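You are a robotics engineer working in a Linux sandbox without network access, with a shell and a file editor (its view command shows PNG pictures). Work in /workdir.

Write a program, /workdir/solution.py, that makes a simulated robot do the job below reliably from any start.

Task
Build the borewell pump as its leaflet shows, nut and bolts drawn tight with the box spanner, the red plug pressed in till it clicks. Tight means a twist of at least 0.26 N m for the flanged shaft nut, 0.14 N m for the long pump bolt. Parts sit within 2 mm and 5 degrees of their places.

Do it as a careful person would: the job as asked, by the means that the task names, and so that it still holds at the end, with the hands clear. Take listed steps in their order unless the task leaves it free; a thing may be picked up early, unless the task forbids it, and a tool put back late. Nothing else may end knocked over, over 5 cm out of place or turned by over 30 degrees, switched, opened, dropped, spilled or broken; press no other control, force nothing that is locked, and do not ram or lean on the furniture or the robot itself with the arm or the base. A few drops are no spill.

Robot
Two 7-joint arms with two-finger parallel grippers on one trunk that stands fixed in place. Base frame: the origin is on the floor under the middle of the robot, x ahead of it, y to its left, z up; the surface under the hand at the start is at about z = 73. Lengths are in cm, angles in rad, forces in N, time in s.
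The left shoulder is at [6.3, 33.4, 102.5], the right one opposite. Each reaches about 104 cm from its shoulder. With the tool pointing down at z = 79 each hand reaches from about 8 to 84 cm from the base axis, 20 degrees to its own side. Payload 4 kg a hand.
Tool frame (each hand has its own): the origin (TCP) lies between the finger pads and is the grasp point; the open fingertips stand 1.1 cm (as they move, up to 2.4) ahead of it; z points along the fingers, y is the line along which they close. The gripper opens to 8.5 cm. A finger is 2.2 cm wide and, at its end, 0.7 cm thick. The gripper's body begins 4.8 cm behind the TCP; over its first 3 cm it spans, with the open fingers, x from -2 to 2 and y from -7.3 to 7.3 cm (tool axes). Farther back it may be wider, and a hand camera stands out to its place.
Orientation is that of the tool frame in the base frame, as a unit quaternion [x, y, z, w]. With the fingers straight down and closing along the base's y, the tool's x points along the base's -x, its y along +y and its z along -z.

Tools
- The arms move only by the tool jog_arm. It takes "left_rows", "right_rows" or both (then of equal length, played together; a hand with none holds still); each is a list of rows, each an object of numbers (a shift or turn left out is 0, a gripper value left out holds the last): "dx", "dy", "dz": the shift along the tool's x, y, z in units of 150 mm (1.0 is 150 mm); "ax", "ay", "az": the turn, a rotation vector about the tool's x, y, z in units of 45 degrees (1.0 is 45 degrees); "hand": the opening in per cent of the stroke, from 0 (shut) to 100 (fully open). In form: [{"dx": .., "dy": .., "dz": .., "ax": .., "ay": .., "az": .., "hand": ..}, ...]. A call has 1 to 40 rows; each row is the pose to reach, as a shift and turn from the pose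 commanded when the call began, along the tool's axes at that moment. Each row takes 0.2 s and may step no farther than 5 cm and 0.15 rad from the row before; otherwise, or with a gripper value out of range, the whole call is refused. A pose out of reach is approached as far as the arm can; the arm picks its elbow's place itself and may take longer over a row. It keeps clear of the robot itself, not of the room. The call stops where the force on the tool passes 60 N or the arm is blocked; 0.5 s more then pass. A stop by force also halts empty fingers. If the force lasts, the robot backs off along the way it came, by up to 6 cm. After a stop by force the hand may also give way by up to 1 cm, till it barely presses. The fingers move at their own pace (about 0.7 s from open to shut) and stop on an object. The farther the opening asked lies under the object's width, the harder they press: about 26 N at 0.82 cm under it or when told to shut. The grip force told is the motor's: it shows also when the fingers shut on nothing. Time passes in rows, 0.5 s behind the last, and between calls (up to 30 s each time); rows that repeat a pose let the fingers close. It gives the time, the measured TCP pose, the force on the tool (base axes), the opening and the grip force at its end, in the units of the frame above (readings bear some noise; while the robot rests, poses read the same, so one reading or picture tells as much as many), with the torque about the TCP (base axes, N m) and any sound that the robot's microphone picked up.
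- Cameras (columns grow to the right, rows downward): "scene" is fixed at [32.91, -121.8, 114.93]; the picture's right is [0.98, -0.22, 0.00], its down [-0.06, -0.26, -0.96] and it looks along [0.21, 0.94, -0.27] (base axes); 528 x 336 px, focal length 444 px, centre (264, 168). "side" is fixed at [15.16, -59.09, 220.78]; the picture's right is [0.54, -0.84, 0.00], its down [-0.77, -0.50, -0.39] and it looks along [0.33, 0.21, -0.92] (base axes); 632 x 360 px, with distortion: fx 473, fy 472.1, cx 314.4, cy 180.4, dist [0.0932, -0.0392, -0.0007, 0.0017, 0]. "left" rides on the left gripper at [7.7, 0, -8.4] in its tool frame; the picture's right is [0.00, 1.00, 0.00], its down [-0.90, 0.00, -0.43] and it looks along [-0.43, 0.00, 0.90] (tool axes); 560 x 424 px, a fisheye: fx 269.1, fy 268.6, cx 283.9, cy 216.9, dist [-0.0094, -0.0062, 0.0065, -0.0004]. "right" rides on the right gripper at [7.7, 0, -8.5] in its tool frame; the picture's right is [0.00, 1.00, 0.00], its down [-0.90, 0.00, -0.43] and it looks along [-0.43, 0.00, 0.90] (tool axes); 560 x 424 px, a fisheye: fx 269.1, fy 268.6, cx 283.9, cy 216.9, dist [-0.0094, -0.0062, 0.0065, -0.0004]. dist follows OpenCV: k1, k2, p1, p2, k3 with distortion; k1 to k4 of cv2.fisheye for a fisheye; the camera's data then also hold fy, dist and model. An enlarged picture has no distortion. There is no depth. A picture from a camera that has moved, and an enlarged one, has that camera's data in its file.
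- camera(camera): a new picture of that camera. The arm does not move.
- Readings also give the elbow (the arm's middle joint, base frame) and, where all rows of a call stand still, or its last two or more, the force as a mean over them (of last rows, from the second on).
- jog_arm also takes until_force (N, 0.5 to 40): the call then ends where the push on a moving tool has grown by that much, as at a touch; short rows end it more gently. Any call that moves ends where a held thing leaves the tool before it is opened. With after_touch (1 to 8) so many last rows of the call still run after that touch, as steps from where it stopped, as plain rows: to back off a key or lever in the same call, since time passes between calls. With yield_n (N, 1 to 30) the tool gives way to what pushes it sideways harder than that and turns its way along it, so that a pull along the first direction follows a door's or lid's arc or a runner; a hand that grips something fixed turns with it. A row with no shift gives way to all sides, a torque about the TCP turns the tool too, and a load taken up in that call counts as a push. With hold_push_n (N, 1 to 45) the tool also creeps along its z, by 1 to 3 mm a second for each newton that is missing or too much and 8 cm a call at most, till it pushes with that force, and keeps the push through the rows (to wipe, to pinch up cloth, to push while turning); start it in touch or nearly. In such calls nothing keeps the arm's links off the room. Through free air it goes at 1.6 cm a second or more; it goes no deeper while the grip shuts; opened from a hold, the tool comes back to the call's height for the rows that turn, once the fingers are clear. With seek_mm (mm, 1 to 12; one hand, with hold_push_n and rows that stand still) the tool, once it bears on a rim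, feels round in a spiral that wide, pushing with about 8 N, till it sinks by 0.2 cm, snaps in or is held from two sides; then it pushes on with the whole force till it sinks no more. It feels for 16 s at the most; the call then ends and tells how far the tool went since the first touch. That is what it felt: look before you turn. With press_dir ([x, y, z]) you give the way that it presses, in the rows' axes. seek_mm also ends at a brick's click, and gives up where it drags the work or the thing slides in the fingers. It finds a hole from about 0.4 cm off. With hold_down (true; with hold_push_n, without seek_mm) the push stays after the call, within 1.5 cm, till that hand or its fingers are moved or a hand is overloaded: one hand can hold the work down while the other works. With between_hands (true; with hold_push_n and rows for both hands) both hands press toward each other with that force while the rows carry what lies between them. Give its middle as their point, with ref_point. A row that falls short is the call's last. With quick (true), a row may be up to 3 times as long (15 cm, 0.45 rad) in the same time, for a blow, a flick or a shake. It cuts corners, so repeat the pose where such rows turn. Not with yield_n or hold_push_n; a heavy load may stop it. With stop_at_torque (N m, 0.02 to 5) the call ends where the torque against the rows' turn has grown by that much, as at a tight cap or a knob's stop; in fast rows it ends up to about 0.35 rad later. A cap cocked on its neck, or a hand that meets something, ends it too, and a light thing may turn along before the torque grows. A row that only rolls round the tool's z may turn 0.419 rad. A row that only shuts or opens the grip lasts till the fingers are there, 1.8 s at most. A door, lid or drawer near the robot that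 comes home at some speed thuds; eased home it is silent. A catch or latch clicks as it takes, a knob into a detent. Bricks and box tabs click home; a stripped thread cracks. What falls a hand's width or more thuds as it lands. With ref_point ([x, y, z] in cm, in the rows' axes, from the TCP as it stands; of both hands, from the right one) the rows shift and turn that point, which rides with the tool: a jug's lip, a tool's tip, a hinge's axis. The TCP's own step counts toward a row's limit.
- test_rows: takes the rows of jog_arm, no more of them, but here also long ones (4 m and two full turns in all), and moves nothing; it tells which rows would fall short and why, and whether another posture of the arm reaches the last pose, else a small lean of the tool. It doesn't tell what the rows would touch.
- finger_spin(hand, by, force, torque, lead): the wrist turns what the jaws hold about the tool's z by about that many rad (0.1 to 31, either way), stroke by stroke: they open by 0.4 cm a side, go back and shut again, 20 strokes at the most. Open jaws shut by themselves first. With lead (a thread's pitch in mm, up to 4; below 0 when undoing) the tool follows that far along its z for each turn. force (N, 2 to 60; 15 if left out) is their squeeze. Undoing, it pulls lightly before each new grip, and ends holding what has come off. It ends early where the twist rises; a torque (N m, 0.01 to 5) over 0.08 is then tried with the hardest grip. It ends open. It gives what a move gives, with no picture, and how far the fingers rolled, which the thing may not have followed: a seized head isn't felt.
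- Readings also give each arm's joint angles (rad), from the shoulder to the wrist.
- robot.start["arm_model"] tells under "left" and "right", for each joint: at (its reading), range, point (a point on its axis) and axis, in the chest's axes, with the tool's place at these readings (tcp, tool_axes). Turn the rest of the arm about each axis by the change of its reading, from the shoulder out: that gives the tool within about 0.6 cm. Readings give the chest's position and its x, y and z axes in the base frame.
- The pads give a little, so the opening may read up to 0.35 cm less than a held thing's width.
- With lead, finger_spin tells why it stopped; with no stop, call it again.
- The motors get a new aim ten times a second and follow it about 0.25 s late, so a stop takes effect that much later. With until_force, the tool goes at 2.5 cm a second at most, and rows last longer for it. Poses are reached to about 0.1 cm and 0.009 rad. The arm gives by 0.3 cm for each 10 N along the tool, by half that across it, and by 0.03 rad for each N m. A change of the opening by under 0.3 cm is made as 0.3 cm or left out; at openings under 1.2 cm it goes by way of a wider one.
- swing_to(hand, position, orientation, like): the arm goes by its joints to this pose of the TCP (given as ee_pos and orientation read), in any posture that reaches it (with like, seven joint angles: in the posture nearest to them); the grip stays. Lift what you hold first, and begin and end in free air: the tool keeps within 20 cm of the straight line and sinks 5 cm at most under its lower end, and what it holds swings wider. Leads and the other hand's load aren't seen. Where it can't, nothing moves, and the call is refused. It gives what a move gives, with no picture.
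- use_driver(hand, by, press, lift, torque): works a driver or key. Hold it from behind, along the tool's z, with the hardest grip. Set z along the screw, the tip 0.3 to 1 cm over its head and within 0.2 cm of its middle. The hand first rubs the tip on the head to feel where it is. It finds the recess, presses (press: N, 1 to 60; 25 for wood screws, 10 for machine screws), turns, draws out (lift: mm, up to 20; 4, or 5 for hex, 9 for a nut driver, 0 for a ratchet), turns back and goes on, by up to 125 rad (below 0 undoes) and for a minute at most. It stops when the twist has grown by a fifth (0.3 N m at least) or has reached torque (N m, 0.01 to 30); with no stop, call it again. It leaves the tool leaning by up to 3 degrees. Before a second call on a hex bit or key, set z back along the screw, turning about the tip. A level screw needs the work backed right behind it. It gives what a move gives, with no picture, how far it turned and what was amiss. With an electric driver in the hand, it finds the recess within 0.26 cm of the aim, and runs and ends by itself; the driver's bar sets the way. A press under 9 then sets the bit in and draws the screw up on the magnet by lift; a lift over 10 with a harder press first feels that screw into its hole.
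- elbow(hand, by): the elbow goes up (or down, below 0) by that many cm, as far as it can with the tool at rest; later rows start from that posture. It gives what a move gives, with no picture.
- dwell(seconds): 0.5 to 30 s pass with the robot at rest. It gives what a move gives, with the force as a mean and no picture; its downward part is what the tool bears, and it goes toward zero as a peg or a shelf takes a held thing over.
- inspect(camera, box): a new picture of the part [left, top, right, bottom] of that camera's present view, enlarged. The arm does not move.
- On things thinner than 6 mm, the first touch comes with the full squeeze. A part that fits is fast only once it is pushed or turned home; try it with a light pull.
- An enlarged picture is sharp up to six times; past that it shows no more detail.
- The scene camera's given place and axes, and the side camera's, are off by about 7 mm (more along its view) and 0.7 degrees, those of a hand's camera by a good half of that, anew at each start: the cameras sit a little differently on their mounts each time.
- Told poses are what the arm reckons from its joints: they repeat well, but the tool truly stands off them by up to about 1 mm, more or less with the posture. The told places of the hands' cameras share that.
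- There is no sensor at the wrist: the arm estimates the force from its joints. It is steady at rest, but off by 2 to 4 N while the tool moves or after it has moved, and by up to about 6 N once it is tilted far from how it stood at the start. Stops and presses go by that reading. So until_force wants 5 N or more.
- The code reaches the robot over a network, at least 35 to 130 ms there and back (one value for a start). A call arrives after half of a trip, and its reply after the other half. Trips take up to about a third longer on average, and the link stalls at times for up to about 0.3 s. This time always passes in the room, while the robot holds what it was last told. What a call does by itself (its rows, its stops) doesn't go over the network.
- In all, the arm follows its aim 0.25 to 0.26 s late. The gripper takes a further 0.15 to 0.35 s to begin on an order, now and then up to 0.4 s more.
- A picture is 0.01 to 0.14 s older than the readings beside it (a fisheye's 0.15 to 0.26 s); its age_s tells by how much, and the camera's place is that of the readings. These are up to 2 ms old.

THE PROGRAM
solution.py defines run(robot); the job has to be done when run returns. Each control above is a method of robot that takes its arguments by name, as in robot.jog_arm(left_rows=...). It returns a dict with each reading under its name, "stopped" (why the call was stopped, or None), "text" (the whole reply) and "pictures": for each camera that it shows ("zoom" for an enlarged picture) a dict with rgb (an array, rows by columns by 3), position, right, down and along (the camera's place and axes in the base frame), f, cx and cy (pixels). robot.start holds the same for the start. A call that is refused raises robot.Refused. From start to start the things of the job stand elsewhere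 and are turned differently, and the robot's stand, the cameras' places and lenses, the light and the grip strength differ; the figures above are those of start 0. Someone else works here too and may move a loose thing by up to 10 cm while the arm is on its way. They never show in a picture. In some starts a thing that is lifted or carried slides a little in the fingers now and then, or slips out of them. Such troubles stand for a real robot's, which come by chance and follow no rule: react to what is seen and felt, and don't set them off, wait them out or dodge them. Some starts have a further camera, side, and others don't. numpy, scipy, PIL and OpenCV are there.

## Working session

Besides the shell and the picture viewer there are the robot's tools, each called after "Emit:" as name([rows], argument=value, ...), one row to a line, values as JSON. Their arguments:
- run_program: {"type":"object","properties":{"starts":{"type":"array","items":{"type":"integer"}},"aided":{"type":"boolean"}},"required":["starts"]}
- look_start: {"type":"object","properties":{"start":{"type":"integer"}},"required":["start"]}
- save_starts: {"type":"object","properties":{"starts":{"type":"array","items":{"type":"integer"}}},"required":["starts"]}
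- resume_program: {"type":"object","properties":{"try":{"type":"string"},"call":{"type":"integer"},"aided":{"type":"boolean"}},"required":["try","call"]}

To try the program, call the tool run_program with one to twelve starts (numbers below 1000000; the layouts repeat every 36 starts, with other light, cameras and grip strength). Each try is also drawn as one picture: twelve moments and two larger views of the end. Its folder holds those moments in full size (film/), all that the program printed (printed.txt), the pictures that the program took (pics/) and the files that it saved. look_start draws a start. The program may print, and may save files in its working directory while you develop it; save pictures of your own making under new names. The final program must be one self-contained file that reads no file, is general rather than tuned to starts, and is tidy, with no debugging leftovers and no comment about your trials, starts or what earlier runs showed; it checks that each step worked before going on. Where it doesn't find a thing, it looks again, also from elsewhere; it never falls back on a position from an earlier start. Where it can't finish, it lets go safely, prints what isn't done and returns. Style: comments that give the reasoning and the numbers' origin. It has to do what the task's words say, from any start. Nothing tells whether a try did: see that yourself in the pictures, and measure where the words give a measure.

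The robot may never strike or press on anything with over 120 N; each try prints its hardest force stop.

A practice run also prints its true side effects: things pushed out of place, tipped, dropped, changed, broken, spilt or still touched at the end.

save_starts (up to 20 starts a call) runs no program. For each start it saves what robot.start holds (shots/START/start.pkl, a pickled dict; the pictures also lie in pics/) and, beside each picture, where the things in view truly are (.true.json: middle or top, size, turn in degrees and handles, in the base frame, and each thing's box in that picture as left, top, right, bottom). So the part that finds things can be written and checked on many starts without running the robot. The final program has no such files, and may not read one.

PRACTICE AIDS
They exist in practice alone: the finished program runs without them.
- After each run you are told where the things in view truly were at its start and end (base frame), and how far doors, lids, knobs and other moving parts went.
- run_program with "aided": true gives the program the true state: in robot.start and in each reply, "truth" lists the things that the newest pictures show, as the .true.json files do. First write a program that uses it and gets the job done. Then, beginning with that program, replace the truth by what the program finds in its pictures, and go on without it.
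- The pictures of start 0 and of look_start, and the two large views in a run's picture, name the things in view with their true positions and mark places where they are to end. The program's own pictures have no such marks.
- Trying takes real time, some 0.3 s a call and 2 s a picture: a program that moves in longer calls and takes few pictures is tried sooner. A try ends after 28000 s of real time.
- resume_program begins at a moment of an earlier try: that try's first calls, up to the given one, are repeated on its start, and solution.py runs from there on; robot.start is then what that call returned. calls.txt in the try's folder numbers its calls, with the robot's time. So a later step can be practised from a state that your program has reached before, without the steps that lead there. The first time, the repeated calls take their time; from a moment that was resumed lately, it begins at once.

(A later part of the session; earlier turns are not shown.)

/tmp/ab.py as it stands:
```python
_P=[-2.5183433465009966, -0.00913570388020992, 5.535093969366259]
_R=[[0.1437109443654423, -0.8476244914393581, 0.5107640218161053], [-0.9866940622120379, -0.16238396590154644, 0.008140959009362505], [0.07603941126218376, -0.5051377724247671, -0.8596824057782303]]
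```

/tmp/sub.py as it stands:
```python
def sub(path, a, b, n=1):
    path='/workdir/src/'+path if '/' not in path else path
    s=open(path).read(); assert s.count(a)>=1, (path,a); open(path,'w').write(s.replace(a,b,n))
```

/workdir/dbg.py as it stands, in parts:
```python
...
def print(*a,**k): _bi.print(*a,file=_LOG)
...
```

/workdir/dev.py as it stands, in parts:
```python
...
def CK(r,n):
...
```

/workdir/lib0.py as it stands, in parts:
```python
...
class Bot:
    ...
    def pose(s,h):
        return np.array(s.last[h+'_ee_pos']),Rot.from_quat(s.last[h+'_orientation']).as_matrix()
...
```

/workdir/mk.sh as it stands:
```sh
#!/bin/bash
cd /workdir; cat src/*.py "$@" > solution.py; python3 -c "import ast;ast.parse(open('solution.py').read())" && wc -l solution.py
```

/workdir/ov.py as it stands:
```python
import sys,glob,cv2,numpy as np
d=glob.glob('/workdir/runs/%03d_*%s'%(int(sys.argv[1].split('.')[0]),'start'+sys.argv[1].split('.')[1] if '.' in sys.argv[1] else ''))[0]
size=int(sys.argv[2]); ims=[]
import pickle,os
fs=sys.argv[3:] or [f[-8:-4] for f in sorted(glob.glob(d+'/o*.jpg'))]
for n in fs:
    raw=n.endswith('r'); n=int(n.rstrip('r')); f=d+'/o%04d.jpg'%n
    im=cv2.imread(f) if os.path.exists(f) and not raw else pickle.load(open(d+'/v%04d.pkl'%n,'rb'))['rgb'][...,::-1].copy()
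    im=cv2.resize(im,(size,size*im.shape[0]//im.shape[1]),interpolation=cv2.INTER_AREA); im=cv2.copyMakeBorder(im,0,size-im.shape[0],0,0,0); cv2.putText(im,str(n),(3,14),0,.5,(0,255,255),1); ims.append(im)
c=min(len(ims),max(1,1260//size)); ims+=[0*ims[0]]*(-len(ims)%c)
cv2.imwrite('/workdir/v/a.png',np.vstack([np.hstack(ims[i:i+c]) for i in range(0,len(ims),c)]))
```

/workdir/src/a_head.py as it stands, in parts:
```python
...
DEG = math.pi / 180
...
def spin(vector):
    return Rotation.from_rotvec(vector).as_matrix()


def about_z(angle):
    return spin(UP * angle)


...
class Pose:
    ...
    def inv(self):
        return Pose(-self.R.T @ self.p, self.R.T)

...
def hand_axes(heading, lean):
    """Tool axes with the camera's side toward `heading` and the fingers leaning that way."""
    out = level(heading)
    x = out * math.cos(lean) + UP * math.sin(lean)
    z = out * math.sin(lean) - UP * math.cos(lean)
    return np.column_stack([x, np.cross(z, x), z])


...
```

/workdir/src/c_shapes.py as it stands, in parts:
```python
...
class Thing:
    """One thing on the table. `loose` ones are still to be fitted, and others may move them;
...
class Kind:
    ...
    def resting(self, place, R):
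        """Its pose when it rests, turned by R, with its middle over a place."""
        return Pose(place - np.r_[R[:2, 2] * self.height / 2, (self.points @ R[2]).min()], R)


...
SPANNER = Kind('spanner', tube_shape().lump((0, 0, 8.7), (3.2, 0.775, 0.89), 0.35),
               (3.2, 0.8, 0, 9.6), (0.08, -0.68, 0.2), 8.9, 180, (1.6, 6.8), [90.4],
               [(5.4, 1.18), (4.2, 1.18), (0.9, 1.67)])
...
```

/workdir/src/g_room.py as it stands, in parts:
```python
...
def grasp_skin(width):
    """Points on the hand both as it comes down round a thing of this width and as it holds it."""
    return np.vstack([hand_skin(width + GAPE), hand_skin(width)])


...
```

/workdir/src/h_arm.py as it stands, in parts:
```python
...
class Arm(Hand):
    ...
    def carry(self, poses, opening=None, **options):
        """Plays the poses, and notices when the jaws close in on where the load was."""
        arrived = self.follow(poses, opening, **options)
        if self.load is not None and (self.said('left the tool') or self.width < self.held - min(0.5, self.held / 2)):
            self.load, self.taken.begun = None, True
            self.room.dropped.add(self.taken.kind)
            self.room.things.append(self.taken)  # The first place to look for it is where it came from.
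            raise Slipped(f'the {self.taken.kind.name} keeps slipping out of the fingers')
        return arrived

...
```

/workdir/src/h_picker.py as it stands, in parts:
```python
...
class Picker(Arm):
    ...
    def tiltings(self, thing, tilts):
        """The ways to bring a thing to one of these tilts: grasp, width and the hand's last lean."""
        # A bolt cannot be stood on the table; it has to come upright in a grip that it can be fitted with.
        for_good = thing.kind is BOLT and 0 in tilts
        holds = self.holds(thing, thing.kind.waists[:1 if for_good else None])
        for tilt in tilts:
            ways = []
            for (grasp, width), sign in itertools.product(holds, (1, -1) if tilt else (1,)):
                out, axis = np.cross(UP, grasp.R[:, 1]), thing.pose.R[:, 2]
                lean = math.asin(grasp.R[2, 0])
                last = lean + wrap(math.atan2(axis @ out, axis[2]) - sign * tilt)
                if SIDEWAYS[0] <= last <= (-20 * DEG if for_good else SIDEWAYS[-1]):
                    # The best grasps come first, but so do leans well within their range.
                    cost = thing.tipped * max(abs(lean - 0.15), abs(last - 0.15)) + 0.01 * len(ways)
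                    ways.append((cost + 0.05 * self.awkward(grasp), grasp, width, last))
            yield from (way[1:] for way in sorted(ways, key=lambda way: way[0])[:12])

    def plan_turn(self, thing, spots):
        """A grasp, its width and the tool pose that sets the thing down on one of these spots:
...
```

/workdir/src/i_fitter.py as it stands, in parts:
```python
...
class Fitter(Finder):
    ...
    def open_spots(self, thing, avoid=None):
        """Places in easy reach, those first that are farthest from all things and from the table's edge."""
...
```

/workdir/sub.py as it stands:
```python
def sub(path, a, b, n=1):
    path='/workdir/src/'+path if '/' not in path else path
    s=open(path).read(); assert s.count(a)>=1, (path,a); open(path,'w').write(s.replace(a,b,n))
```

```bash
cd /workdir; sed -n 146,149p runs/072_start94/log.txt | cut -c1-700; awk '$1>=393 && $1<=404' runs/072_start94/joints.txt; grep -h -B2 "OFF" runs/072*/log.txt runs/070*/log.txt runs/069*/log.txt | cut -c1-130 | grep -v "^--" | paste - - - | awk -F'\t' '{print substr($2,1,50) " || " $3}' | cut -c1-170; python3 ov.py 72.94 300 397 399 421 423
```

```text
   OFF [ 0.249 -0.076  1.031  0.001 -0.013 -0.004] [ 0.15   0.956 -0.67   1.215  0.993  0.887  2.086] ['time_s: 969.1', 'left_ee_pos: [45.72, 51.08, 104.01]'] ['chest position: [-0.02, -0.0, 102.47]', 'chest axes: [[1.0, 0.0, 0.0003], [0.0, 1.0, 0.0], [-0.0003, 0.0, 1.0]]']
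  #404 t971 jog_arm {'until_force': 10} | stopped in row 5 (right hand): the force on the tool changed by as much as was asked; the commanded pose now lies on the row's line, as far along as the tool got F [-1.3, -0.2, -4.9] T [-0.05, -0.27, -0.16] w 1.61
   short 3.97 [-1.3 -0.2 -4.9]
  #407 t975 jog_arm {'until_force': 10} | stopped in row 6 (right hand): the force on the tool changed by as much as was asked; the commanded pose now lies on the row's line, as far along as the tool got F [-0.2, -0.1, -1.2] T [0.05, -0.16, 0.06] w 1.61
393 right jog_arm 7 57.400 -24.750 97.580 0.541 0.814 -0.116 0.177 0.145 0.588 -0.435 1.431 0.688 1.299 1.211 28.880 -30.320 137.700
395 right jog_arm 21 73.910 -6.240 87.000 0.002 0.978 0.004 0.210 0.161 1.000 -0.675 1.100 0.955 0.948 2.171 40.800 -27.990 125.600
400 right jog_arm 2 73.890 -6.250 87.400 0.002 0.978 0.005 0.209 0.159 0.995 -0.679 1.094 0.949 0.955 2.176 40.690 -28.090 125.700
401 right jog_arm 4 70.270 -6.210 87.120 0.000 0.956 0.009 0.294 0.227 0.841 -0.504 1.468 1.201 0.660 1.751 36.520 -26.600 130.810
402 right jog_arm 22 71.990 -6.220 86.880 0.001 0.976 0.008 0.218 0.150 0.956 -0.670 1.215 0.993 0.887 2.086 39.900 -28.590 127.090
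403 right jog_arm 1 71.870 -6.210 86.900 -0.002 0.976 0.006 0.216 0.150 0.956 -0.672 1.213 0.991 0.892 2.094 39.900 -28.590 127.090
404 right jog_arm 14 72.000 -6.230 86.760 -0.002 0.975 0.006 0.221 0.154 0.953 -0.661 1.223 0.998 0.876 2.082 39.810 -28.390 127.200
    turn 77 twist 0.85 (1.01) spread 0.07 ||    OFF [ 0.014  0.006 -0.62   0.002  0.005 -0.007] [ 0.253  0.82  -0.232  0.764  0.332  1.876  0.483] ['time_s: 1586.1', 'lef
== tighten the first bolt at call 573 t 1624 ||    OFF [ 0.014  0.1   -0.623  0.002  0.011 -0.001] [-0.335  0.562 -0.688  1.347  0.634  1.152  2.199] ['time_s: 1626.0', '
== tighten the second bolt at call 732 t 1840 ||    OFF [-0.17   0.102 -0.584  0.007  0.005 -0.   ] [ 0.14   1.105 -0.63   0.768  0.744  1.117  2.562] ['time_s: 1846.2', 
    turn 63 twist 1.01 (0.79) spread 0.08 ||    OFF [ 0.027 -0.068 -0.66  -0.003  0.005 -0.004] [ 0.234  0.848 -0.201  0.892  0.394  1.78   0.599] ['time_s: 935.1', 'left
    turn 49 twist 0.95 (0.83) spread 0.13 ||    OFF [-0.053  0.031 -0.6    0.005  0.001 -0.001] [ 0.093  0.583 -0.349  1.225  0.518  1.494  1.171] ['time_s: 1679.2', 'lef
  #399 sight HOLE 0.83 d [-0.09  0.02  0.04  0.    ||    OFF [ 0.249 -0.076  1.031  0.001 -0.013 -0.004] [ 0.15   0.956 -0.67   1.215  0.993  0.887  2.086] ['time_s: 969.
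== tighten the first bolt at call 616 t 1715 ||    OFF [-0.049 -0.006 -0.677  0.002  0.005 -0.005] [-0.258  0.459 -0.672  1.499  0.604  1.117  2.063] ['time_s: 1717.6', '
   swung [-0.78  0.25 -0.07  1.68 -0.46  1.17  1.5 ||    OFF [ 0.284  0.125  0.576 -0.005 -0.007  0.003] [ 0.171  1.201 -0.211  0.613 -0.44   0.927  1.119] ['time_s: 723.
  #642 sight pump 0.61 d [0.05 0.05 0.   0.   0.   ||    OFF [ 0.153 -0.088  0.77  -0.004 -0.001 -0.   ] [-0.586  0.822 -0.892  1.276  0.077  1.29   1.597] ['time_s: 1540
    turn 70 twist 0.93 (0.74) spread 0.07 ||    OFF [-0.12   0.03  -0.59   0.002  0.012 -0.003] [ 0.01   0.476 -0.616  1.464  0.63   1.203  1.778] ['time_s: 1676.5', 'lef
    turn 98 twist 0.58 (0.33) spread 0.00 ||    OFF [ 0.     0.03  -0.63   0.006 -0.003 -0.003] [-0.105  0.428 -0.536  1.517  0.579  1.155  1.773] ['time_s: 1714.1', 'lef
   sunk -0.65 ||    OFF [-0.023  0.016 -0.636  0.001  0.012 -0.003] [-0.002  0.539 -0.412  1.302  0.55   1.4    1.389] ['time_s: 1736.8', 'left_ee_
== tighten the nut at call 347 t 830 ||    OFF [-0.116  0.043 -0.603  0.001  0.009 -0.002] [ 0.183  0.995 -0.641  1.086  0.929  0.955  2.157] ['time_s: 835.1', 'left_ee_p
    turn 70 twist 0.91 (0.98) spread 0.03 ||    OFF [ 0.119 -0.049 -0.25  -0.001 -0.007  0.04 ] [ 0.197  0.92  -0.141  0.77   0.248  1.868  0.321] ['time_s: 862.9', 'left
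== tighten the nut at call 355 t 868 ||    OFF [ 0.48  -0.563 -0.259  0.004  0.009 -0.037] [ 0.187  0.995 -0.623  1.068  0.913  0.958  2.164] ['time_s: 872.9', 'left_ee_p
    turn 35 twist 0.64 (0.76) spread 0.03 ||    OFF [ 0.03  -0.021 -0.24   0.007 -0.013  0.042] [ 0.122  0.677 -0.26   1.073  0.421  1.627  0.857] ['time_s: 1664.4', 'lef
   OFF [ 0.051  0.051 -0.25  -0.002  0.009 -0.043] ||     turn 49 twist 0.51 (0.61) spread 0.07
   OFF [-0.11  -0.079 -0.628  0.002  0.006 -0.004] ||     turn 49 twist 0.51 (0.64) spread 0.04
   OFF [-0.07   0.01  -0.6    0.005  0.009  0.   ] ||     turn 56 twist 0.79 (0.76) spread 0.07
   OFF [-0.1   -0.063 -0.596  0.001  0.002 -0.002] ||    turn left sleeve tilt 16 -> 1 lean 31 -> 29 head -60 turn 90 at [53.814  4.052] drop 0.0
   OFF [ 0.368  0.026  0.58  -0.005 -0.008  0.   ] ||    wound [ 0.78  1.5  -0.58  0.36 -1.55 -1.3   1.48]
   OFF [-0.082 -1.392 -1.911  0.004  0.003 -0.001] ||     turn 63 twist 0.59 (0.79) spread 0.04
   OFF [-0.08   0.06  -0.6    0.002  0.004 -0.004] ||     turn 35 twist 0.99 (0.97) spread 0.07
   OFF [-0.141 -0.001 -0.611  0.004  0.006 -0.005] || 
```

```bash
cd /workdir; python3 - <<'EOF'
from sub import sub
sub('h_picker.py', """                    cost = thing.tipped * max(abs(lean - 0.15), abs(last - 0.15)) + 0.01 * len(ways)
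""", """                    cost = thing.tipped * max(abs(lean - 0.15), abs(last - 0.15)) + 0.01 * len(ways)
                    if thing.kind is SPANNER:  # It topples if the hand cannot take it right down to the table.
                        height = hand_axes(0, last)[2]
                        cost += 2 * max(height @ grasp.inv()(thing.pose.p) - (grasp_skin(width) @ height).min(), 0)
""")
EOF
cat > t22.py <<'EOF'
from dev import *
f=CK('72.111',315); f.room.things=[t for t in f.room.things if t.kind is not SPANNER]
for mid,ax in (((64.5,-27.7),(.28,-.96)),((59.45,-14.84),(-.18,.98)),((55.12,-14.17),(.6,-.8)),((53.55,-12.73),(.32,-.95)),((45,-35),(1,0)),((45,-35),(-1,0)),((60,-50),(.7,.7)),((60,-50),(-.7,-.7))):
    R=about_z(math.atan2(ax[1],ax[0]))@spin([0,90.4*DEG,0]); th=Thing(SPANNER,SPANNER.resting(np.r_[mid,f.room.table],R),loose=True); f.room.things.append(th)
    t=time.time(); p=f.hand.plan_turn(th,f.open_spots(th)); print(mid,ax,p and (p[1],(th.pose.inv()(p[0].p)).round(1)),'%.1fs'%(time.time()-t))
    f.room.things.remove(th)
EOF
python3 t22.py 2>&1 | cut -c1-170
```

```text
   turn right spanner tilt 90 -> 0 lean 55 -> -35 head 106 turn 90 at [ 52.947 -10.675] drop 0.0
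(64.5, -27.7) (0.28, -0.96) (1.18, array([-1.4,  0. ,  6.6])) 0.4s
   turn right spanner tilt 90 -> 0 lean -35 -> 55 head 100 turn -90 at [ 52.947 -10.675] drop 0.0
(59.45, -14.84) (-0.18, 0.98) (1.18, array([-1.1,  0. ,  5. ])) 0.7s
   turn right spanner tilt 90 -> 0 lean 50 -> -40 head 127 turn 90 at [ 52.947 -10.675] drop 0.0
(55.12, -14.17) (0.6, -0.8) (1.18, array([-0.9,  0. ,  5.2])) 0.6s
   turn right spanner tilt 90 -> 0 lean 50 -> -40 head 109 turn 90 at [ 52.947 -10.675] drop 0.7
(53.55, -12.73) (0.32, -0.95) (1.67, array([-1.5, -0. ,  2. ])) 0.6s
   turn right spanner tilt 90 -> 90 lean 0 -> 0 head 0 turn 90 at [ 42.122 -35.981] drop 0.0
(45, -35) (1, 0) (1.67, array([-1.8,  0. ,  0.9])) 1.1s
   turn right spanner tilt 90 -> 90 lean 0 -> 0 head -0 turn -90 at [ 42.122 -35.981] drop 0.0
(45, -35) (-1, 0) (1.18, array([-1.8,  0. ,  5.4])) 1.5s
   turn right spanner tilt 90 -> 0 lean -35 -> 55 head 45 turn 90 at [ 63.886 -50.008] drop 0.0
(60, -50) (0.7, 0.7) (1.18, array([-1.1,  0. ,  5. ])) 0.6s
   turn right spanner tilt 90 -> 0 lean 55 -> -35 head 45 turn 90 at [ 63.886 -50.008] drop 0.0
(60, -50) (-0.7, -0.7) (1.18, array([-0.8,  0. ,  5.3])) 0.6s
```

```bash
cd /workdir; ls -d runs/0{57,59,61,66,69,70,72}_* | wc -l; cat runs/0{57,59,61,66,69,70,72}_*/log.txt | grep "^SLIP" | sed -E 's/ keeps.*//; s/ does not stay.*/ (thread)/' | sort | uniq -c | sort -rn; for d in runs/0{57,59,61,66,69,70,72}_*; do n=$(grep -c "^SLIP" $d/log.txt); [ $n -gt 0 ] && echo -n "${d##*start}:$n "; done; echo; grep -H "^SLIP the \(washer\|nut\|sleeve\)" runs/0[5-7]*/log.txt | sed 's/keeps slipping out of the fingers//' | cut -c1-100; ls ex*.py; cat ex12.py ex13.py ex15.py ex16.py
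```

```text
76
     14 SLIP the spanner
      7 SLIP the bolt
      6 SLIP the valve body
      6 SLIP the nut
      6 SLIP the impeller
      5 SLIP the washer
      5 SLIP the sleeve
      4 SLIP the bowl
      3 SLIP the head
      1 SLIP the poppet
13:5 14:3 17:2 3:2 0:3 12:1 15:1 16:1 18:2 22:1 9:2 12:1 16:3 25:2 6:1 7:1 51:2 52:1 52:2 60:1 74:2 75:1 78:2 83:2 84:2 86:1 111:5 83:3 92:2 
runs/057_start13/log.txt:SLIP the washer  [ 61.5  -10.79  83.58]
runs/057_start13/log.txt:SLIP the nut  [ 61.58 -14.29  84.2 ]
runs/057_start14/log.txt:SLIP the washer  [ 66.33 -20.61  83.82]
runs/057_start14/log.txt:SLIP the nut  [ 66.5  -24.07  83.87]
runs/057_start17/log.txt:SLIP the washer  [ 61.43 -10.63  82.98]
runs/057_start17/log.txt:SLIP the nut  [ 61.67 -14.19  83.82]
runs/057_start3/log.txt:SLIP the washer  [ 61.92 -14.13  83.05]
runs/057_start3/log.txt:SLIP the nut  [ 62.55 -16.41  83.58]
runs/059_start12/log.txt:SLIP the washer  [ 59.2  -18.17  87.86]
runs/059_start22/log.txt:SLIP the nut  [63.52 -8.76 83.59]
runs/061_start25/log.txt:SLIP the sleeve  [ 53.23 -25.25  85.2 ]
runs/063_start44/log.txt:SLIP the sleeve  [47.55 -6.05 81.04]
runs/063_start47/log.txt:SLIP the sleeve  [ 45.723 -51.04  104.144]
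runs/069_start60/log.txt:SLIP the sleeve  [ 51.54 -29.11  89.8 ]
runs/069_start74/log.txt:SLIP the sleeve  [ 46.288 -50.399 104.111]
runs/069_start78/log.txt:SLIP the nut  [63.39 -9.67 83.98]
runs/070_start83/log.txt:SLIP the sleeve  [ 46.051 -50.962 104.098]
runs/070_start86/log.txt:SLIP the sleeve  [ 58.57 -26.75  87.46]
ex1.py
ex10.py
ex11.py
ex12.py
ex13.py
ex14.py
ex15.py
ex16.py
ex17.py
ex18.py
ex2.py
ex3.py
ex4.py
ex5.py
ex6.py
ex7.py
ex8.py
ex9.py

_DROP={'todo':[WASHER,NUT,SPANNER,BOLT,BOLT],'armed':None,'rng':None}
_take=Picker.take
def _take2(s,thing,grasp,width):
    ok=_take(s,thing,grasp,width)
    if ok and thing.kind in _DROP['todo'] and thing.perched and not thing.begun and not getattr(thing,'forced',0):
        _DROP['todo'].remove(thing.kind); thing.forced=1; _DROP['armed']=int(_DROP['rng'].integers(3,8))
    return ok
Picker.take=_take2
_follow=Hand.follow
def _follow2(s,poses,opening=None,**o):
    k=_DROP['armed']
    if k is None or s.load is None: return _follow(s,poses,opening,**o)
    _DROP['armed']=None; rows=s.rows(poses[:k+3]); z=s.pose.p
    for r in rows[s.side+'_rows'][k-2:]: r['hand']=100*(s.held+(0.5 if s.load.kind is WASHER else 1.2))/8.5
    s.read(s.robot.jog_arm(**rows)); s.pose=s.measured; print('DROP',s.load.kind.name,k,s.pose.p-z,'top %.1f'%(max(p.p[2] for p in poses)-z[2]))
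    _follow(s,[s.pose],max(s.held-0.9,0)); return False
Hand.follow=_follow2
def forced(f,steps):
    bad=[]
    while steps:
        try: f.build(steps)
        except (Trouble,f.robot.Refused) as e:
            print('FAILED',steps[0][0],e); bad.append(steps.pop(0)[0]+': '+str(e))
            if len(bad)>2: break
            f.withdraw()
    f.withdraw(); say('failed:',bad)
@guarded
def run(robot):
    _DROP['rng']=np.random.default_rng(int(abs(robot.start['right_ee_pos'][0])*100)+1)
    f=Builder(robot); forced(f,f.steps())

def cycle(f,kind,leans,home,reps,rng):
    hand=f.hand; target=f.base@Pose([0,0,21 if kind is BOLT else 15.5])
    for rep in range(reps+1):
        c=_N['call']
        f.fetch(kind,leans,target)
        print('GOT',kind.name,rep,'calls',_N['call']-c,'held %.2f'%hand.held)
        if rep and kind is not SPANNER: f.sight(hand.delivery(hand.load.pose,target,0),f.pump,[f.base])
        if rep==reps:
            if kind is SPANNER: f.put_spanner_back()
            else:
                spot=f.open_spots(Thing(kind,home))[0]; p=hand.upright(Pose(spot+0.8*UP),0); hand.travel(hand.delivery(hand.load.pose,Pose(spot+0.8*UP),0))
                hand.grip(4); hand.load=None; f.wanted.remove(kind); hand.move(hand.pose.moved(4*UP))
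            return
        way=unit((f.base.p-home.p)*[1,1,0]); at=home.p+way*rng.uniform(1.2 if kind in LONG else 0,5)+rng.normal(size=3)*[.4,.4,0]+UP*rng.uniform(4.5,7)
        goal=hand.delivery(hand.load.pose,Pose(at),kind.period if kind is SPANNER else 0)
        hand.travel(goal); hand.grip(kind.width+1.5); hand.load=None; hand.travel(hand.pose.moved(2*UP)); print('DROP',kind.name,at-home.p)
        f.room.dropped.add(kind); f.room.things.append(Thing(kind,home,True,True))

@guarded
def run(robot):
    f=Builder(robot); f.start(); f.set_up(); mark(f,'set up'); hand=f.hand
    rng=np.random.default_rng(int(abs(robot.start['right_ee_pos'][0])*100)+SEED); bad=[]
    if TOUCH:
      spot=f.open_spots(f.spare(WASHER)[0])[0]
      for lean,w in ((0,0),(0,3),(20,3),(50,0.6)):
        R=hand_axes(hand.bearing(spot)+EASY,lean*DEG); low=(hand_skin(w)@R[2]).min(); p=Pose(spot+(0.8-low)*UP,R); hand.travel(p,w); hand.move(p.moved(-1.5*UP),0.1,until_force=6)
        hand.read(robot.dwell(seconds=0.5)); print('TOUCH',lean,w,'%.2f'%(hand.measured(hand_skin(hand.width))[:,2].min()-f.room.table),hand.force); hand.pose=hand.measured; hand.move(p)
    for kind,reps in PLAN:
        leans={WASHER:LEANS,NUT:(0,),SPANNER:(-20,-25,-30),BOLT:(-20,-25,-30,-35,-40)}[kind]
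        home=min(f.spare(kind),key=lambda t:np.linalg.norm(t.pose.p-hand.shoulder)).pose
        try: cycle(f,kind,leans,home,reps,rng)
        except (Trouble,robot.Refused) as e:
            print('FAILED',kind.name,e); bad.append(str(e)); f.hand.retire()
        mark(f,kind.name)
    say('failed',bad)

@guarded
def run(robot):
    f=restore(robot,_CK); hand=f.hand
    for k in range(6):
        if f.engage(f.bolts[1]): break
    start, axis, idle, width = hand.pose, (hand.pose @ hand.load.pose).p, hand.torque[2], hand.width
    for turn in range(3,100,3):
        hand.ease(start.turned(about_z(-turn * DEG), axis))
        twist, spread = hand.torque[2] - idle, hand.width - width
        say('turn', turn, 'twist %.2f spread %.2f' % (twist, spread))
        if twist>0.42: break

@guarded
def run(robot):
    f=restore(robot,_CK,415); hand=f.hand
    z0=hand.pose.p.copy(); say(hand.force,hand.torque)
    def rep(t): say(t,(hand.pose.p-z0).round(2),(hand.measured.p-z0).round(2),hand.force,hand.torque,hand.width)
    for k in range(6):
        hand.shift(-0.15*UP); rep('down')
        if hand.force[2]>12: break
    for d in ([0.1,0,0],[-0.2,0,0],[0.1,0.1,0],[0,-0.2,0],[0,0.1,0]):
        hand.shift(np.array(d,float)); rep('side')
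```

```bash
cd /workdir; echo "SEED=5;TOUCH=False;PLAN=[(WASHER,3),(NUT,3)]" > /tmp/ab.py; ./mk.sh dbg.py /tmp/ab.py ex13.py
```

```text
2385 solution.py
```

Emit:
run_program(starts=[12,39,76,85])

```text
start 12: the program ran to its end; ended at 2289 s after 939 calls; force stops 0; side effects: none; picture: runs/073_start12/film.png
truly, at the start (base frame, cm): fibre thrust washer middle [63.7, -3.8, 74.7], turned -90.0 degrees; black stage impeller middle [47.2, 12.9, 74.0], turned 99.0 degrees; cream diffuser bowl middle [47.2, -22.3, 74.2], turned 161.0 degrees; black stage impeller middle [35.3, -14.4, 74.0], turned 119.0 degrees; cream diffuser bowl middle [73.2, -45.1, 74.2], turned 67.0 degrees; black stage impeller middle [54.5, -12.0, 74.0], turned -135.0 degrees; cream diffuser bowl middle [67.6, -35.0, 74.2], turned 179.0 degrees; black stage impeller middle [47.5, 4.6, 74.0], turned 113.0 degrees; cream diffuser bowl middle [71.1, -66.7, 74.2], turned 22.0 degrees; bronze shaft sleeve middle [74.8, -18.7, 73.6], turned -38.0 degrees; grey valve body middle [39.8, -66.9, 74.9], turned 88.0 degrees; blue valve poppet middle [42.8, -9.2, 74.3], turned -110.0 degrees; brass discharge head middle [58.1, -38.1, 75.1], turned -175.0 degrees; flanged shaft nut middle [63.7, -8.5, 74.7], turned -90.0 degrees; long pump bolt middle [71.8, 4.5, 81.7], turned -90.0 degrees; long pump bolt middle [72.2, 0.4, 81.7], turned -90.0 degrees
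truly, at the end (base frame, cm): fibre thrust washer middle [67.4, -7.4, 73.2], turned 147.0 degrees; black stage impeller middle [47.2, 12.9, 74.0], turned 99.0 degrees; cream diffuser bowl middle [47.2, -22.3, 74.2], turned 161.0 degrees; black stage impeller middle [35.3, -14.4, 74.0], turned 119.0 degrees; cream diffuser bowl middle [73.2, -45.1, 74.2], turned 67.0 degrees; black stage impeller middle [33.9, 0.4, 74.0], turned -79.0 degrees; cream diffuser bowl middle [67.6, -35.0, 74.2], turned 179.0 degrees; black stage impeller middle [47.5, 4.6, 74.0], turned 113.0 degrees; cream diffuser bowl middle [71.1, -66.7, 74.2], turned 22.0 degrees; bronze shaft sleeve middle [41.5, -35.8, 73.6], turned 26.0 degrees; grey valve body middle [39.8, -66.9, 74.9], turned 88.0 degrees; blue valve poppet middle [42.8, -9.2, 74.3], turned -110.0 degrees; brass discharge head middle [58.1, -38.1, 75.1], turned -175.0 degrees; flanged shaft nut middle [52.4, -10.7, 73.7], turned 40.0 degrees; long pump bolt middle [71.8, 4.5, 81.7], turned -90.0 degrees; long pump bolt middle [72.2, 0.4, 81.7], turned -90.0 degrees
failed ['the washer could not be found and taken', 'the nut could not be found and taken']

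start 39: the program ran to its end; ended at 1278 s after 554 calls; force stops 0; side effects: none; picture: runs/073_start39/film.png
truly, at the start (base frame, cm): fibre thrust washer middle [63.7, -8.8, 74.7], turned -90.0 degrees; black stage impeller middle [39.5, -33.9, 74.0], turned -161.0 degrees; cream diffuser bowl middle [33.8, -52.5, 74.2], turned 55.0 degrees; black stage impeller middle [45.3, 8.7, 74.0], turned -6.0 degrees; cream diffuser bowl middle [62.9, -46.7, 74.2], turned -102.0 degrees; black stage impeller middle [48.0, -25.3, 74.0], turned -23.0 degrees; cream diffuser bowl middle [42.9, -42.8, 74.2], turned -33.0 degrees; black stage impeller middle [53.3, -5.1, 74.0], turned 174.0 degrees; cream diffuser bowl middle [47.0, -65.4, 74.2], turned -49.0 degrees; bronze shaft sleeve middle [52.2, -15.2, 73.6], turned -99.0 degrees; grey valve body middle [70.0, -35.1, 74.9], turned -175.0 degrees; blue valve poppet middle [70.8, -24.1, 74.3], turned -152.0 degrees; brass discharge head middle [62.3, -72.6, 75.1], turned -27.0 degrees; flanged shaft nut middle [63.7, -13.5, 74.7], turned -90.0 degrees; long pump bolt middle [71.8, -0.5, 81.7], turned -90.0 degrees; long pump bolt middle [72.2, -4.6, 81.7], turned -90.0 degrees
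truly, at the end (base frame, cm): fibre thrust washer middle [43.1, -9.9, 73.2], turned -68.0 degrees; black stage impeller middle [39.5, -33.9, 74.0], turned -161.0 degrees; cream diffuser bowl middle [33.8, -52.5, 74.2], turned 55.0 degrees; black stage impeller middle [45.3, 8.7, 74.0], turned -6.0 degrees; cream diffuser bowl middle [62.9, -46.7, 74.2], turned -102.0 degrees; black stage impeller middle [48.0, -25.3, 74.0], turned -23.0 degrees; cream diffuser bowl middle [42.9, -42.8, 74.2], turned -33.0 degrees; black stage impeller middle [53.3, -5.1, 74.0], turned 174.0 degrees; cream diffuser bowl middle [47.0, -65.4, 74.2], turned -49.0 degrees; bronze shaft sleeve middle [52.2, -15.2, 73.6], turned -99.0 degrees; grey valve body middle [70.0, -35.1, 74.9], turned -175.0 degrees; blue valve poppet middle [70.8, -24.1, 74.3], turned -152.0 degrees; brass discharge head middle [62.3, -72.6, 75.1], turned -27.0 degrees; flanged shaft nut middle [43.7, -10.1, 73.9], turned -60.0 degrees; long pump bolt middle [71.8, -0.5, 81.7], turned -90.0 degrees; long pump bolt middle [72.2, -4.6, 81.7], turned -90.0 degrees
failed []

start 76: the program ran to its end; ended at 2163 s after 965 calls; force stops 0; side effects: none; picture: runs/073_start76/film.png
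truly, at the start (base frame, cm): fibre thrust washer middle [68.7, -8.8, 74.7], turned -90.0 degrees; black stage impeller middle [67.0, 3.2, 74.0], turned 8.0 degrees; cream diffuser bowl middle [47.4, -57.8, 74.2], turned 60.0 degrees; black stage impeller middle [58.7, 11.5, 74.0], turned 17.0 degrees; cream diffuser bowl middle [46.2, -74.6, 74.2], turned -132.0 degrees; black stage impeller middle [72.8, -40.4, 74.0], turned 0.0 degrees; cream diffuser bowl middle [44.2, -36.1, 74.2], turned 10.0 degrees; black stage impeller middle [51.3, -28.0, 74.0], turned 104.0 degrees; cream diffuser bowl middle [83.8, -61.2, 74.2], turned 82.0 degrees; bronze shaft sleeve middle [71.2, -20.0, 73.6], turned 14.0 degrees; grey valve body middle [51.2, -45.3, 74.9], turned -166.0 degrees; blue valve poppet middle [57.1, 1.0, 74.3], turned 69.0 degrees; brass discharge head middle [68.7, -61.7, 75.1], turned 88.0 degrees; flanged shaft nut middle [68.7, -13.5, 74.7], turned -90.0 degrees; long pump bolt middle [76.8, -0.5, 81.7], turned -90.0 degrees; long pump bolt middle [77.2, -4.6, 81.7], turned -90.0 degrees
truly, at the end (base frame, cm): fibre thrust washer middle [53.0, -10.6, 73.2], turned -61.0 degrees; black stage impeller middle [67.0, 3.2, 74.0], turned 8.0 degrees; cream diffuser bowl middle [47.4, -57.8, 74.2], turned 60.0 degrees; black stage impeller middle [58.7, 11.5, 74.0], turned 17.0 degrees; cream diffuser bowl middle [46.2, -74.6, 74.2], turned -132.0 degrees; black stage impeller middle [72.8, -40.4, 74.0], turned 0.0 degrees; cream diffuser bowl middle [44.2, -36.1, 74.2], turned 10.0 degrees; black stage impeller middle [51.3, -28.0, 74.0], turned 104.0 degrees; cream diffuser bowl middle [83.8, -61.2, 74.2], turned 82.0 degrees; bronze shaft sleeve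 middle [45.9, -14.0, 73.6], turned 29.0 degrees; grey valve body middle [51.2, -45.3, 74.9], turned -166.0 degrees; blue valve poppet middle [57.1, 1.0, 74.3], turned 69.0 degrees; brass discharge head middle [68.7, -61.7, 75.1], turned 88.0 degrees; flanged shaft nut middle [68.5, -16.3, 73.9], turned -94.0 degrees; long pump bolt middle [76.8, -0.5, 81.7], turned -90.0 degrees; long pump bolt middle [77.2, -4.6, 81.7], turned -90.0 degrees
failed ['the nut could not be found and taken']

start 85: the program ran to its end; ended at 1244 s after 600 calls; force stops 0; side effects: none; picture: runs/073_start85/film.png
truly, at the start (base frame, cm): fibre thrust washer middle [63.7, -3.8, 74.7], turned -90.0 degrees; black stage impeller middle [55.7, -12.9, 74.0], turned -96.0 degrees; cream diffuser bowl middle [69.3, -28.1, 74.2], turned 136.0 degrees; black stage impeller middle [43.7, 7.2, 74.0], turned 103.0 degrees; cream diffuser bowl middle [51.9, -39.4, 74.2], turned 64.0 degrees; black stage impeller middle [44.5, -14.5, 74.0], turned -41.0 degrees; cream diffuser bowl middle [42.2, -61.2, 74.2], turned 176.0 degrees; black stage impeller middle [56.2, 0.2, 74.0], turned -157.0 degrees; cream diffuser bowl middle [67.7, -37.1, 74.2], turned 84.0 degrees; bronze shaft sleeve middle [58.2, 12.1, 73.6], turned 4.0 degrees; grey valve body middle [37.2, -40.8, 74.9], turned 133.0 degrees; blue valve poppet middle [42.7, -2.5, 74.3], turned -107.0 degrees; brass discharge head middle [62.5, -45.0, 75.1], turned 1.0 degrees; flanged shaft nut middle [63.7, -8.5, 74.7], turned -90.0 degrees; long pump bolt middle [71.8, 4.5, 81.7], turned -90.0 degrees; long pump bolt middle [72.2, 0.4, 81.7], turned -90.0 degrees
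truly, at the end (base frame, cm): fibre thrust washer middle [53.0, -3.4, 73.2], turned -157.0 degrees; black stage impeller middle [55.7, -12.9, 74.0], turned -96.0 degrees; cream diffuser bowl middle [69.3, -28.1, 74.2], turned 136.0 degrees; black stage impeller middle [43.7, 7.2, 74.0], turned 103.0 degrees; cream diffuser bowl middle [51.9, -39.4, 74.2], turned 64.0 degrees; black stage impeller middle [44.5, -14.5, 74.0], turned -41.0 degrees; cream diffuser bowl middle [42.2, -61.2, 74.2], turned 176.0 degrees; black stage impeller middle [53.5, 9.3, 74.0], turned -164.0 degrees; cream diffuser bowl middle [67.7, -37.1, 74.2], turned 84.0 degrees; bronze shaft sleeve middle [58.2, 12.1, 73.6], turned 4.0 degrees; grey valve body middle [37.2, -40.8, 74.9], turned 133.0 degrees; blue valve poppet middle [42.7, -2.5, 74.3], turned -107.0 degrees; brass discharge head middle [62.5, -45.0, 75.1], turned 1.0 degrees; flanged shaft nut middle [59.8, -13.2, 73.7], turned 174.0 degrees; long pump bolt middle [71.8, 4.5, 81.7], turned -90.0 degrees; long pump bolt middle [72.2, 0.4, 81.7], turned -90.0 degrees
failed ['the nut could not be found and taken']
```

```bash
cd /workdir; for s in 12 39; do echo "--- $s"; grep -E "DROP|GOT|FAILED|#.*study|examine|missed|turn (left|right)|push |stock|plan " runs/073_start$s/log.txt | sed -E "s/ sd \[.*//; s/ d \[.*//; s/stock \[.*\(('(wash|nut)[^)]*)\).*/stock \1/; s/stock \[\(.*/stock -/; s/ +/ /g" | cut -c1-110 | head -${N:-130}; done
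```

```text
--- 12
 stock -
 plan washer cost 4.2 lean 30 turn 30
 #77 examine WASHER 0.57
 #81,85 study washer 0.55 tilt 2 mid [63.67 -3.84 74.73] low 1.40
 plan washer cost 4.6 lean 35 turn 30
GOT washer 0 calls 16 held 2.92
DROP washer [-1.21 -3.397 5.7 ]
 plan washer cost 4.2 lean 30 turn 30
 #103 examine WASHER 0.18
 #107,111 study washer 0.21 tilt 61 mid [63.37 -1.24 76.11] low 1.61
 stock 'wash', 59.6, -12.8
 plan washer cost 1.6 lean 0 turn -10
 #143 examine WASHER 0.49
 #147,151 study washer 0.48 tilt 3 mid [ 59.73 -12.84 73.27] low -0.10
 plan washer cost 1.6 lean -0 turn -10
GOT washer 1 calls 57 held 3.00
DROP washer [ 0.065 -0.022 6.45 ]
 plan washer cost 4.2 lean 30 turn 30
 #170 examine WASHER 0.18
 #174,178 study washer 0.24 tilt 95 mid [65.16 -5.69 75.47] low 0.86
 stock 'wash', 67.2, -7.4
 plan washer cost 8.4 lean 30 turn 0
 #210 examine WASHER 0.45
 #214,218 study washer 0.53 tilt 2 mid [67.38 -7.4 73.22] low -0.13
 #222,226 study impeller 0.62 tilt 1 mid [ 54.29 -12.01 73.98] low -0.13
 turn right impeller tilt 0 -> 0 lean 20 -> 20 head 84 turn 90 at [33.856 0.388] drop 0.0
 #239,253 study washer 0.56 tilt 3 mid [67.35 -7.38 73.14] low -0.24
 #264,268 study sleeve 0.55 tilt 2 mid [ 74.72 -18.71 73.6 ] low -0.14
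 turn right sleeve tilt 0 -> 0 lean 20 -> 20 head 22 turn 90 at [ 41.486 -35.829] drop 0.0
 #281,294 study washer 0.55 tilt 3 mid [67.36 -7.38 73.13] low -0.26
 #305,318 study washer 0.54 tilt 3 mid [67.36 -7.38 73.13] low -0.25
 #329,342 study washer 0.56 tilt 3 mid [67.36 -7.39 73.1 ] low -0.28
 stock -
 stock -
 plan washer cost 4.2 lean 30 turn 30
 #409 examine WASHER 0.18
 #413,417 study washer 0.22 tilt 91 mid [65.03 -4.77 73.3 ] low -1.30
 stock -
 stock -
 #477,491 study washer 0.50 tilt 5 mid [67.37 -7.37 73.14] low -0.29
 #502,515 study washer 0.49 tilt 6 mid [67.37 -7.37 73.17] low -0.28
 #526,539 study washer 0.55 tilt 5 mid [67.37 -7.37 73.1 ] low -0.31
 stock -
 stock -
 plan washer cost 4.2 lean 30 turn 30
 #606 examine WASHER 0.20
 #610,614 study washer 0.23 tilt 88 mid [65.19 -5.35 75.97] low 1.36
 stock -
FAILED washer the washer could not be found and taken
 plan nut cost 4.0 lean 0 turn 37
 #648 examine NUT 0.52
 #652,656 study nut 0.53 tilt 1 mid [63.65 -8.48 74.72] low 1.11
 plan nut cost 4.0 lean -0 turn 39
GOT nut 0 calls 16 held 1.00
DROP nut [-1.179 -2.438 5.165]
 plan nut cost 4.0 lean 0 turn 37
 #669 examine NUT 0.19
 #673,677 study nut 0.22 tilt 140 mid [ 63.42 -11.29 72.84] low -0.97
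 stock 'nut', 60.6, -13.8
 plan nut cost 2.7 lean 0 turn -5
 #709 examine NUT 0.23
 #713,717 study nut 0.39 tilt 115 mid [ 60.78 -13.8 73.69] low -0.10
 turn right nut tilt 115 -> 115 lean 10 -> 10 head 24 turn 90 at [ 52.311 -10.522] drop 0.0
 #730,734 study nut 0.32 tilt 116 mid [ 52.41 -10.77 73.43] low -0.38
 stock 'wash', 67.2, -7.4
 stock 'nut~', 57.4, -84.8
 #794,798 study nut 0.19 tilt 138 mid [ 56.03 -85.63 73. ] low -0.83
 stock 'wash', 67.2, -7.4
 stock 'wash', 67.2, -7.4
 plan nut cost 4.0 lean 0 turn 37
 #864 examine NUT 0.19
 #868,872 study nut 0.25 tilt 140 mid [ 63.8 -11.19 72.94] low -0.87
 stock 'nut~', 74.8, -84.4
 #904,909 study nut 0.13 tilt 139 mid [ 74.56 -87.08 72.64] low -1.19
 stock 'wash', 67.2, -7.4
FAILED nut the nut could not be found and taken
--- 39
 stock -
 plan washer cost 4.2 lean 30 turn 30
 #80 examine WASHER 0.52
 #84,88 study washer 0.51 tilt 1 mid [63.58 -8.7 74.59] low 1.43
 plan washer cost 3.9 lean 30 turn 40
GOT washer 0 calls 16 held 2.97
DROP washer [-1.101 -4.234 6.178]
 plan washer cost 4.2 lean 30 turn 30
 #101 examine WASHER 0.17
 #105,109 study washer 0.22 tilt 59 mid [63.27 -5.43 74.35] low 0.02
 stock 'wash', 56.4, -15.6
 plan washer cost 1.1 lean -10 turn 130
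 #146 examine WASHER 0.66
 #150,154 study washer 0.59 tilt 0 mid [ 56.3 -15.69 73.03] low -0.12
 plan washer cost 1.1 lean -10 turn 130
GOT washer 1 calls 62 held 3.00
DROP washer [-0.183 -0.002 5.297]
 plan washer cost 4.2 lean 30 turn 30
 #173 examine WASHER 0.17
 #177,181 study washer 0.19 tilt 63 mid [63.64 -5.86 75.05] low 0.67
 stock 'wash', 63.6, -2.4
 plan washer cost 3.4 lean 20 turn 40
 #213 examine WASHER 0.53
 #217,221 study washer 0.60 tilt 0 mid [63.67 -2.27 73.02] low -0.13
 plan washer cost 3.4 lean 20 turn 40
GOT washer 2 calls 57 held 2.97
DROP washer [-0.582 -3.568 5.794]
 plan washer cost 4.2 lean 30 turn 30
 #240 examine WASHER 0.18
 #244,248 study washer 0.20 tilt 59 mid [63.37 -5.18 73.02] low -1.31
 stock 'wash', 57.6, -12.8
 plan washer cost 1.1 lean 0 turn 20
 #280 examine WASHER 0.55
 #284,288 study washer 0.56 tilt 0 mid [ 57.5 -12.85 73.04] low -0.11
 plan washer cost 0.9 lean -0 turn 30
GOT washer 3 calls 57 held 3.00
 plan nut cost 3.9 lean 0 turn 40
 #306 examine NUT 0.54
 #310,314 study nut 0.59 tilt 1 mid [ 63.67 -13.43 74.58] low 1.13
 plan nut cost 3.9 lean -0 turn 42
GOT nut 0 calls 16 held 1.01
DROP nut [-0.433 -1.387 5.742]
 plan nut cost 3.9 lean 0 turn 40
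 #327 examine NUT 0.25
 #331,335 study nut 0.55 tilt 25 mid [ 63.33 -15.56 73.99] low 0.19
 turn right nut tilt 25 -> 0 lean -5 -> -30 head 84 turn 90 at [ 43.584 -10.164] drop 0.0
 plan nut cost 0.5 lean -0 turn 31
 #348 examine NUT 0.56
 #352,356 study nut 0.61 tilt 1 mid [43.41 -9.89 73.78] low 0.32
 plan nut cost 0.5 lean -0 turn 32
GOT nut 1 calls 37 held 1.01
DROP nut [-1.527 -3.504 6.133]
 plan nut cost 3.9 lean 0 turn 40
 #373 examine NUT 0.18
 #377,381 study nut 0.26 tilt 141 mid [ 63.8 -16.13 72.92] low -0.76
 stock 'nut', 58.6, -16.2
 plan nut cost 1.7 lean 0 turn 57
 #413 examine NUT 0.22
 #417,421 study nut 0.45 tilt 116 mid [ 58.58 -16.37 73.65] low 0.02
 turn right nut tilt 116 -> 30 lean -35 -> 51 head -37 turn -90 at [ 43.584 -10.164] drop 1.2
 plan nut cost 0.2 lean 27 turn 69
 #442 examine NUT 0.29
 #446,450 study nut 0.60 tilt 1 mid [43.05 -9.39 73.79] low 0.34
 plan nut cost 0.0 lean -0 turn 60
GOT nut 2 calls 85 held 1.01
DROP nut [-1.287 -2.541 6.255]
 plan nut cost 3.9 lean 0 turn 40
 #468 examine NUT 0.14
 #472,476 study nut 0.26 tilt 142 mid [ 63.79 -16.13 72.86] low -0.82
 stock 'nut', 60.6, -16.0
 plan nut cost 4.7 lean 0 turn -3
 #508 examine NUT 0.51
 #512,516 study nut 0.53 tilt 1 mid [ 60.54 -16.02 73.37] low -0.09
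 turn right nut tilt 0 -> 0 lean 40 -> 40 head 30 turn 90 at [ 43.584 -10.164] drop 0.0
 plan nut cost 0.5 lean -0 turn 90
 #533 examine NUT 0.52
 #537,541 study nut 0.54 tilt 2 mid [ 43.57 -10.27 73.82] low 0.35
 plan nut cost 0.5 lean -0 turn 90
GOT nut 3 calls 81 held 1.01
```

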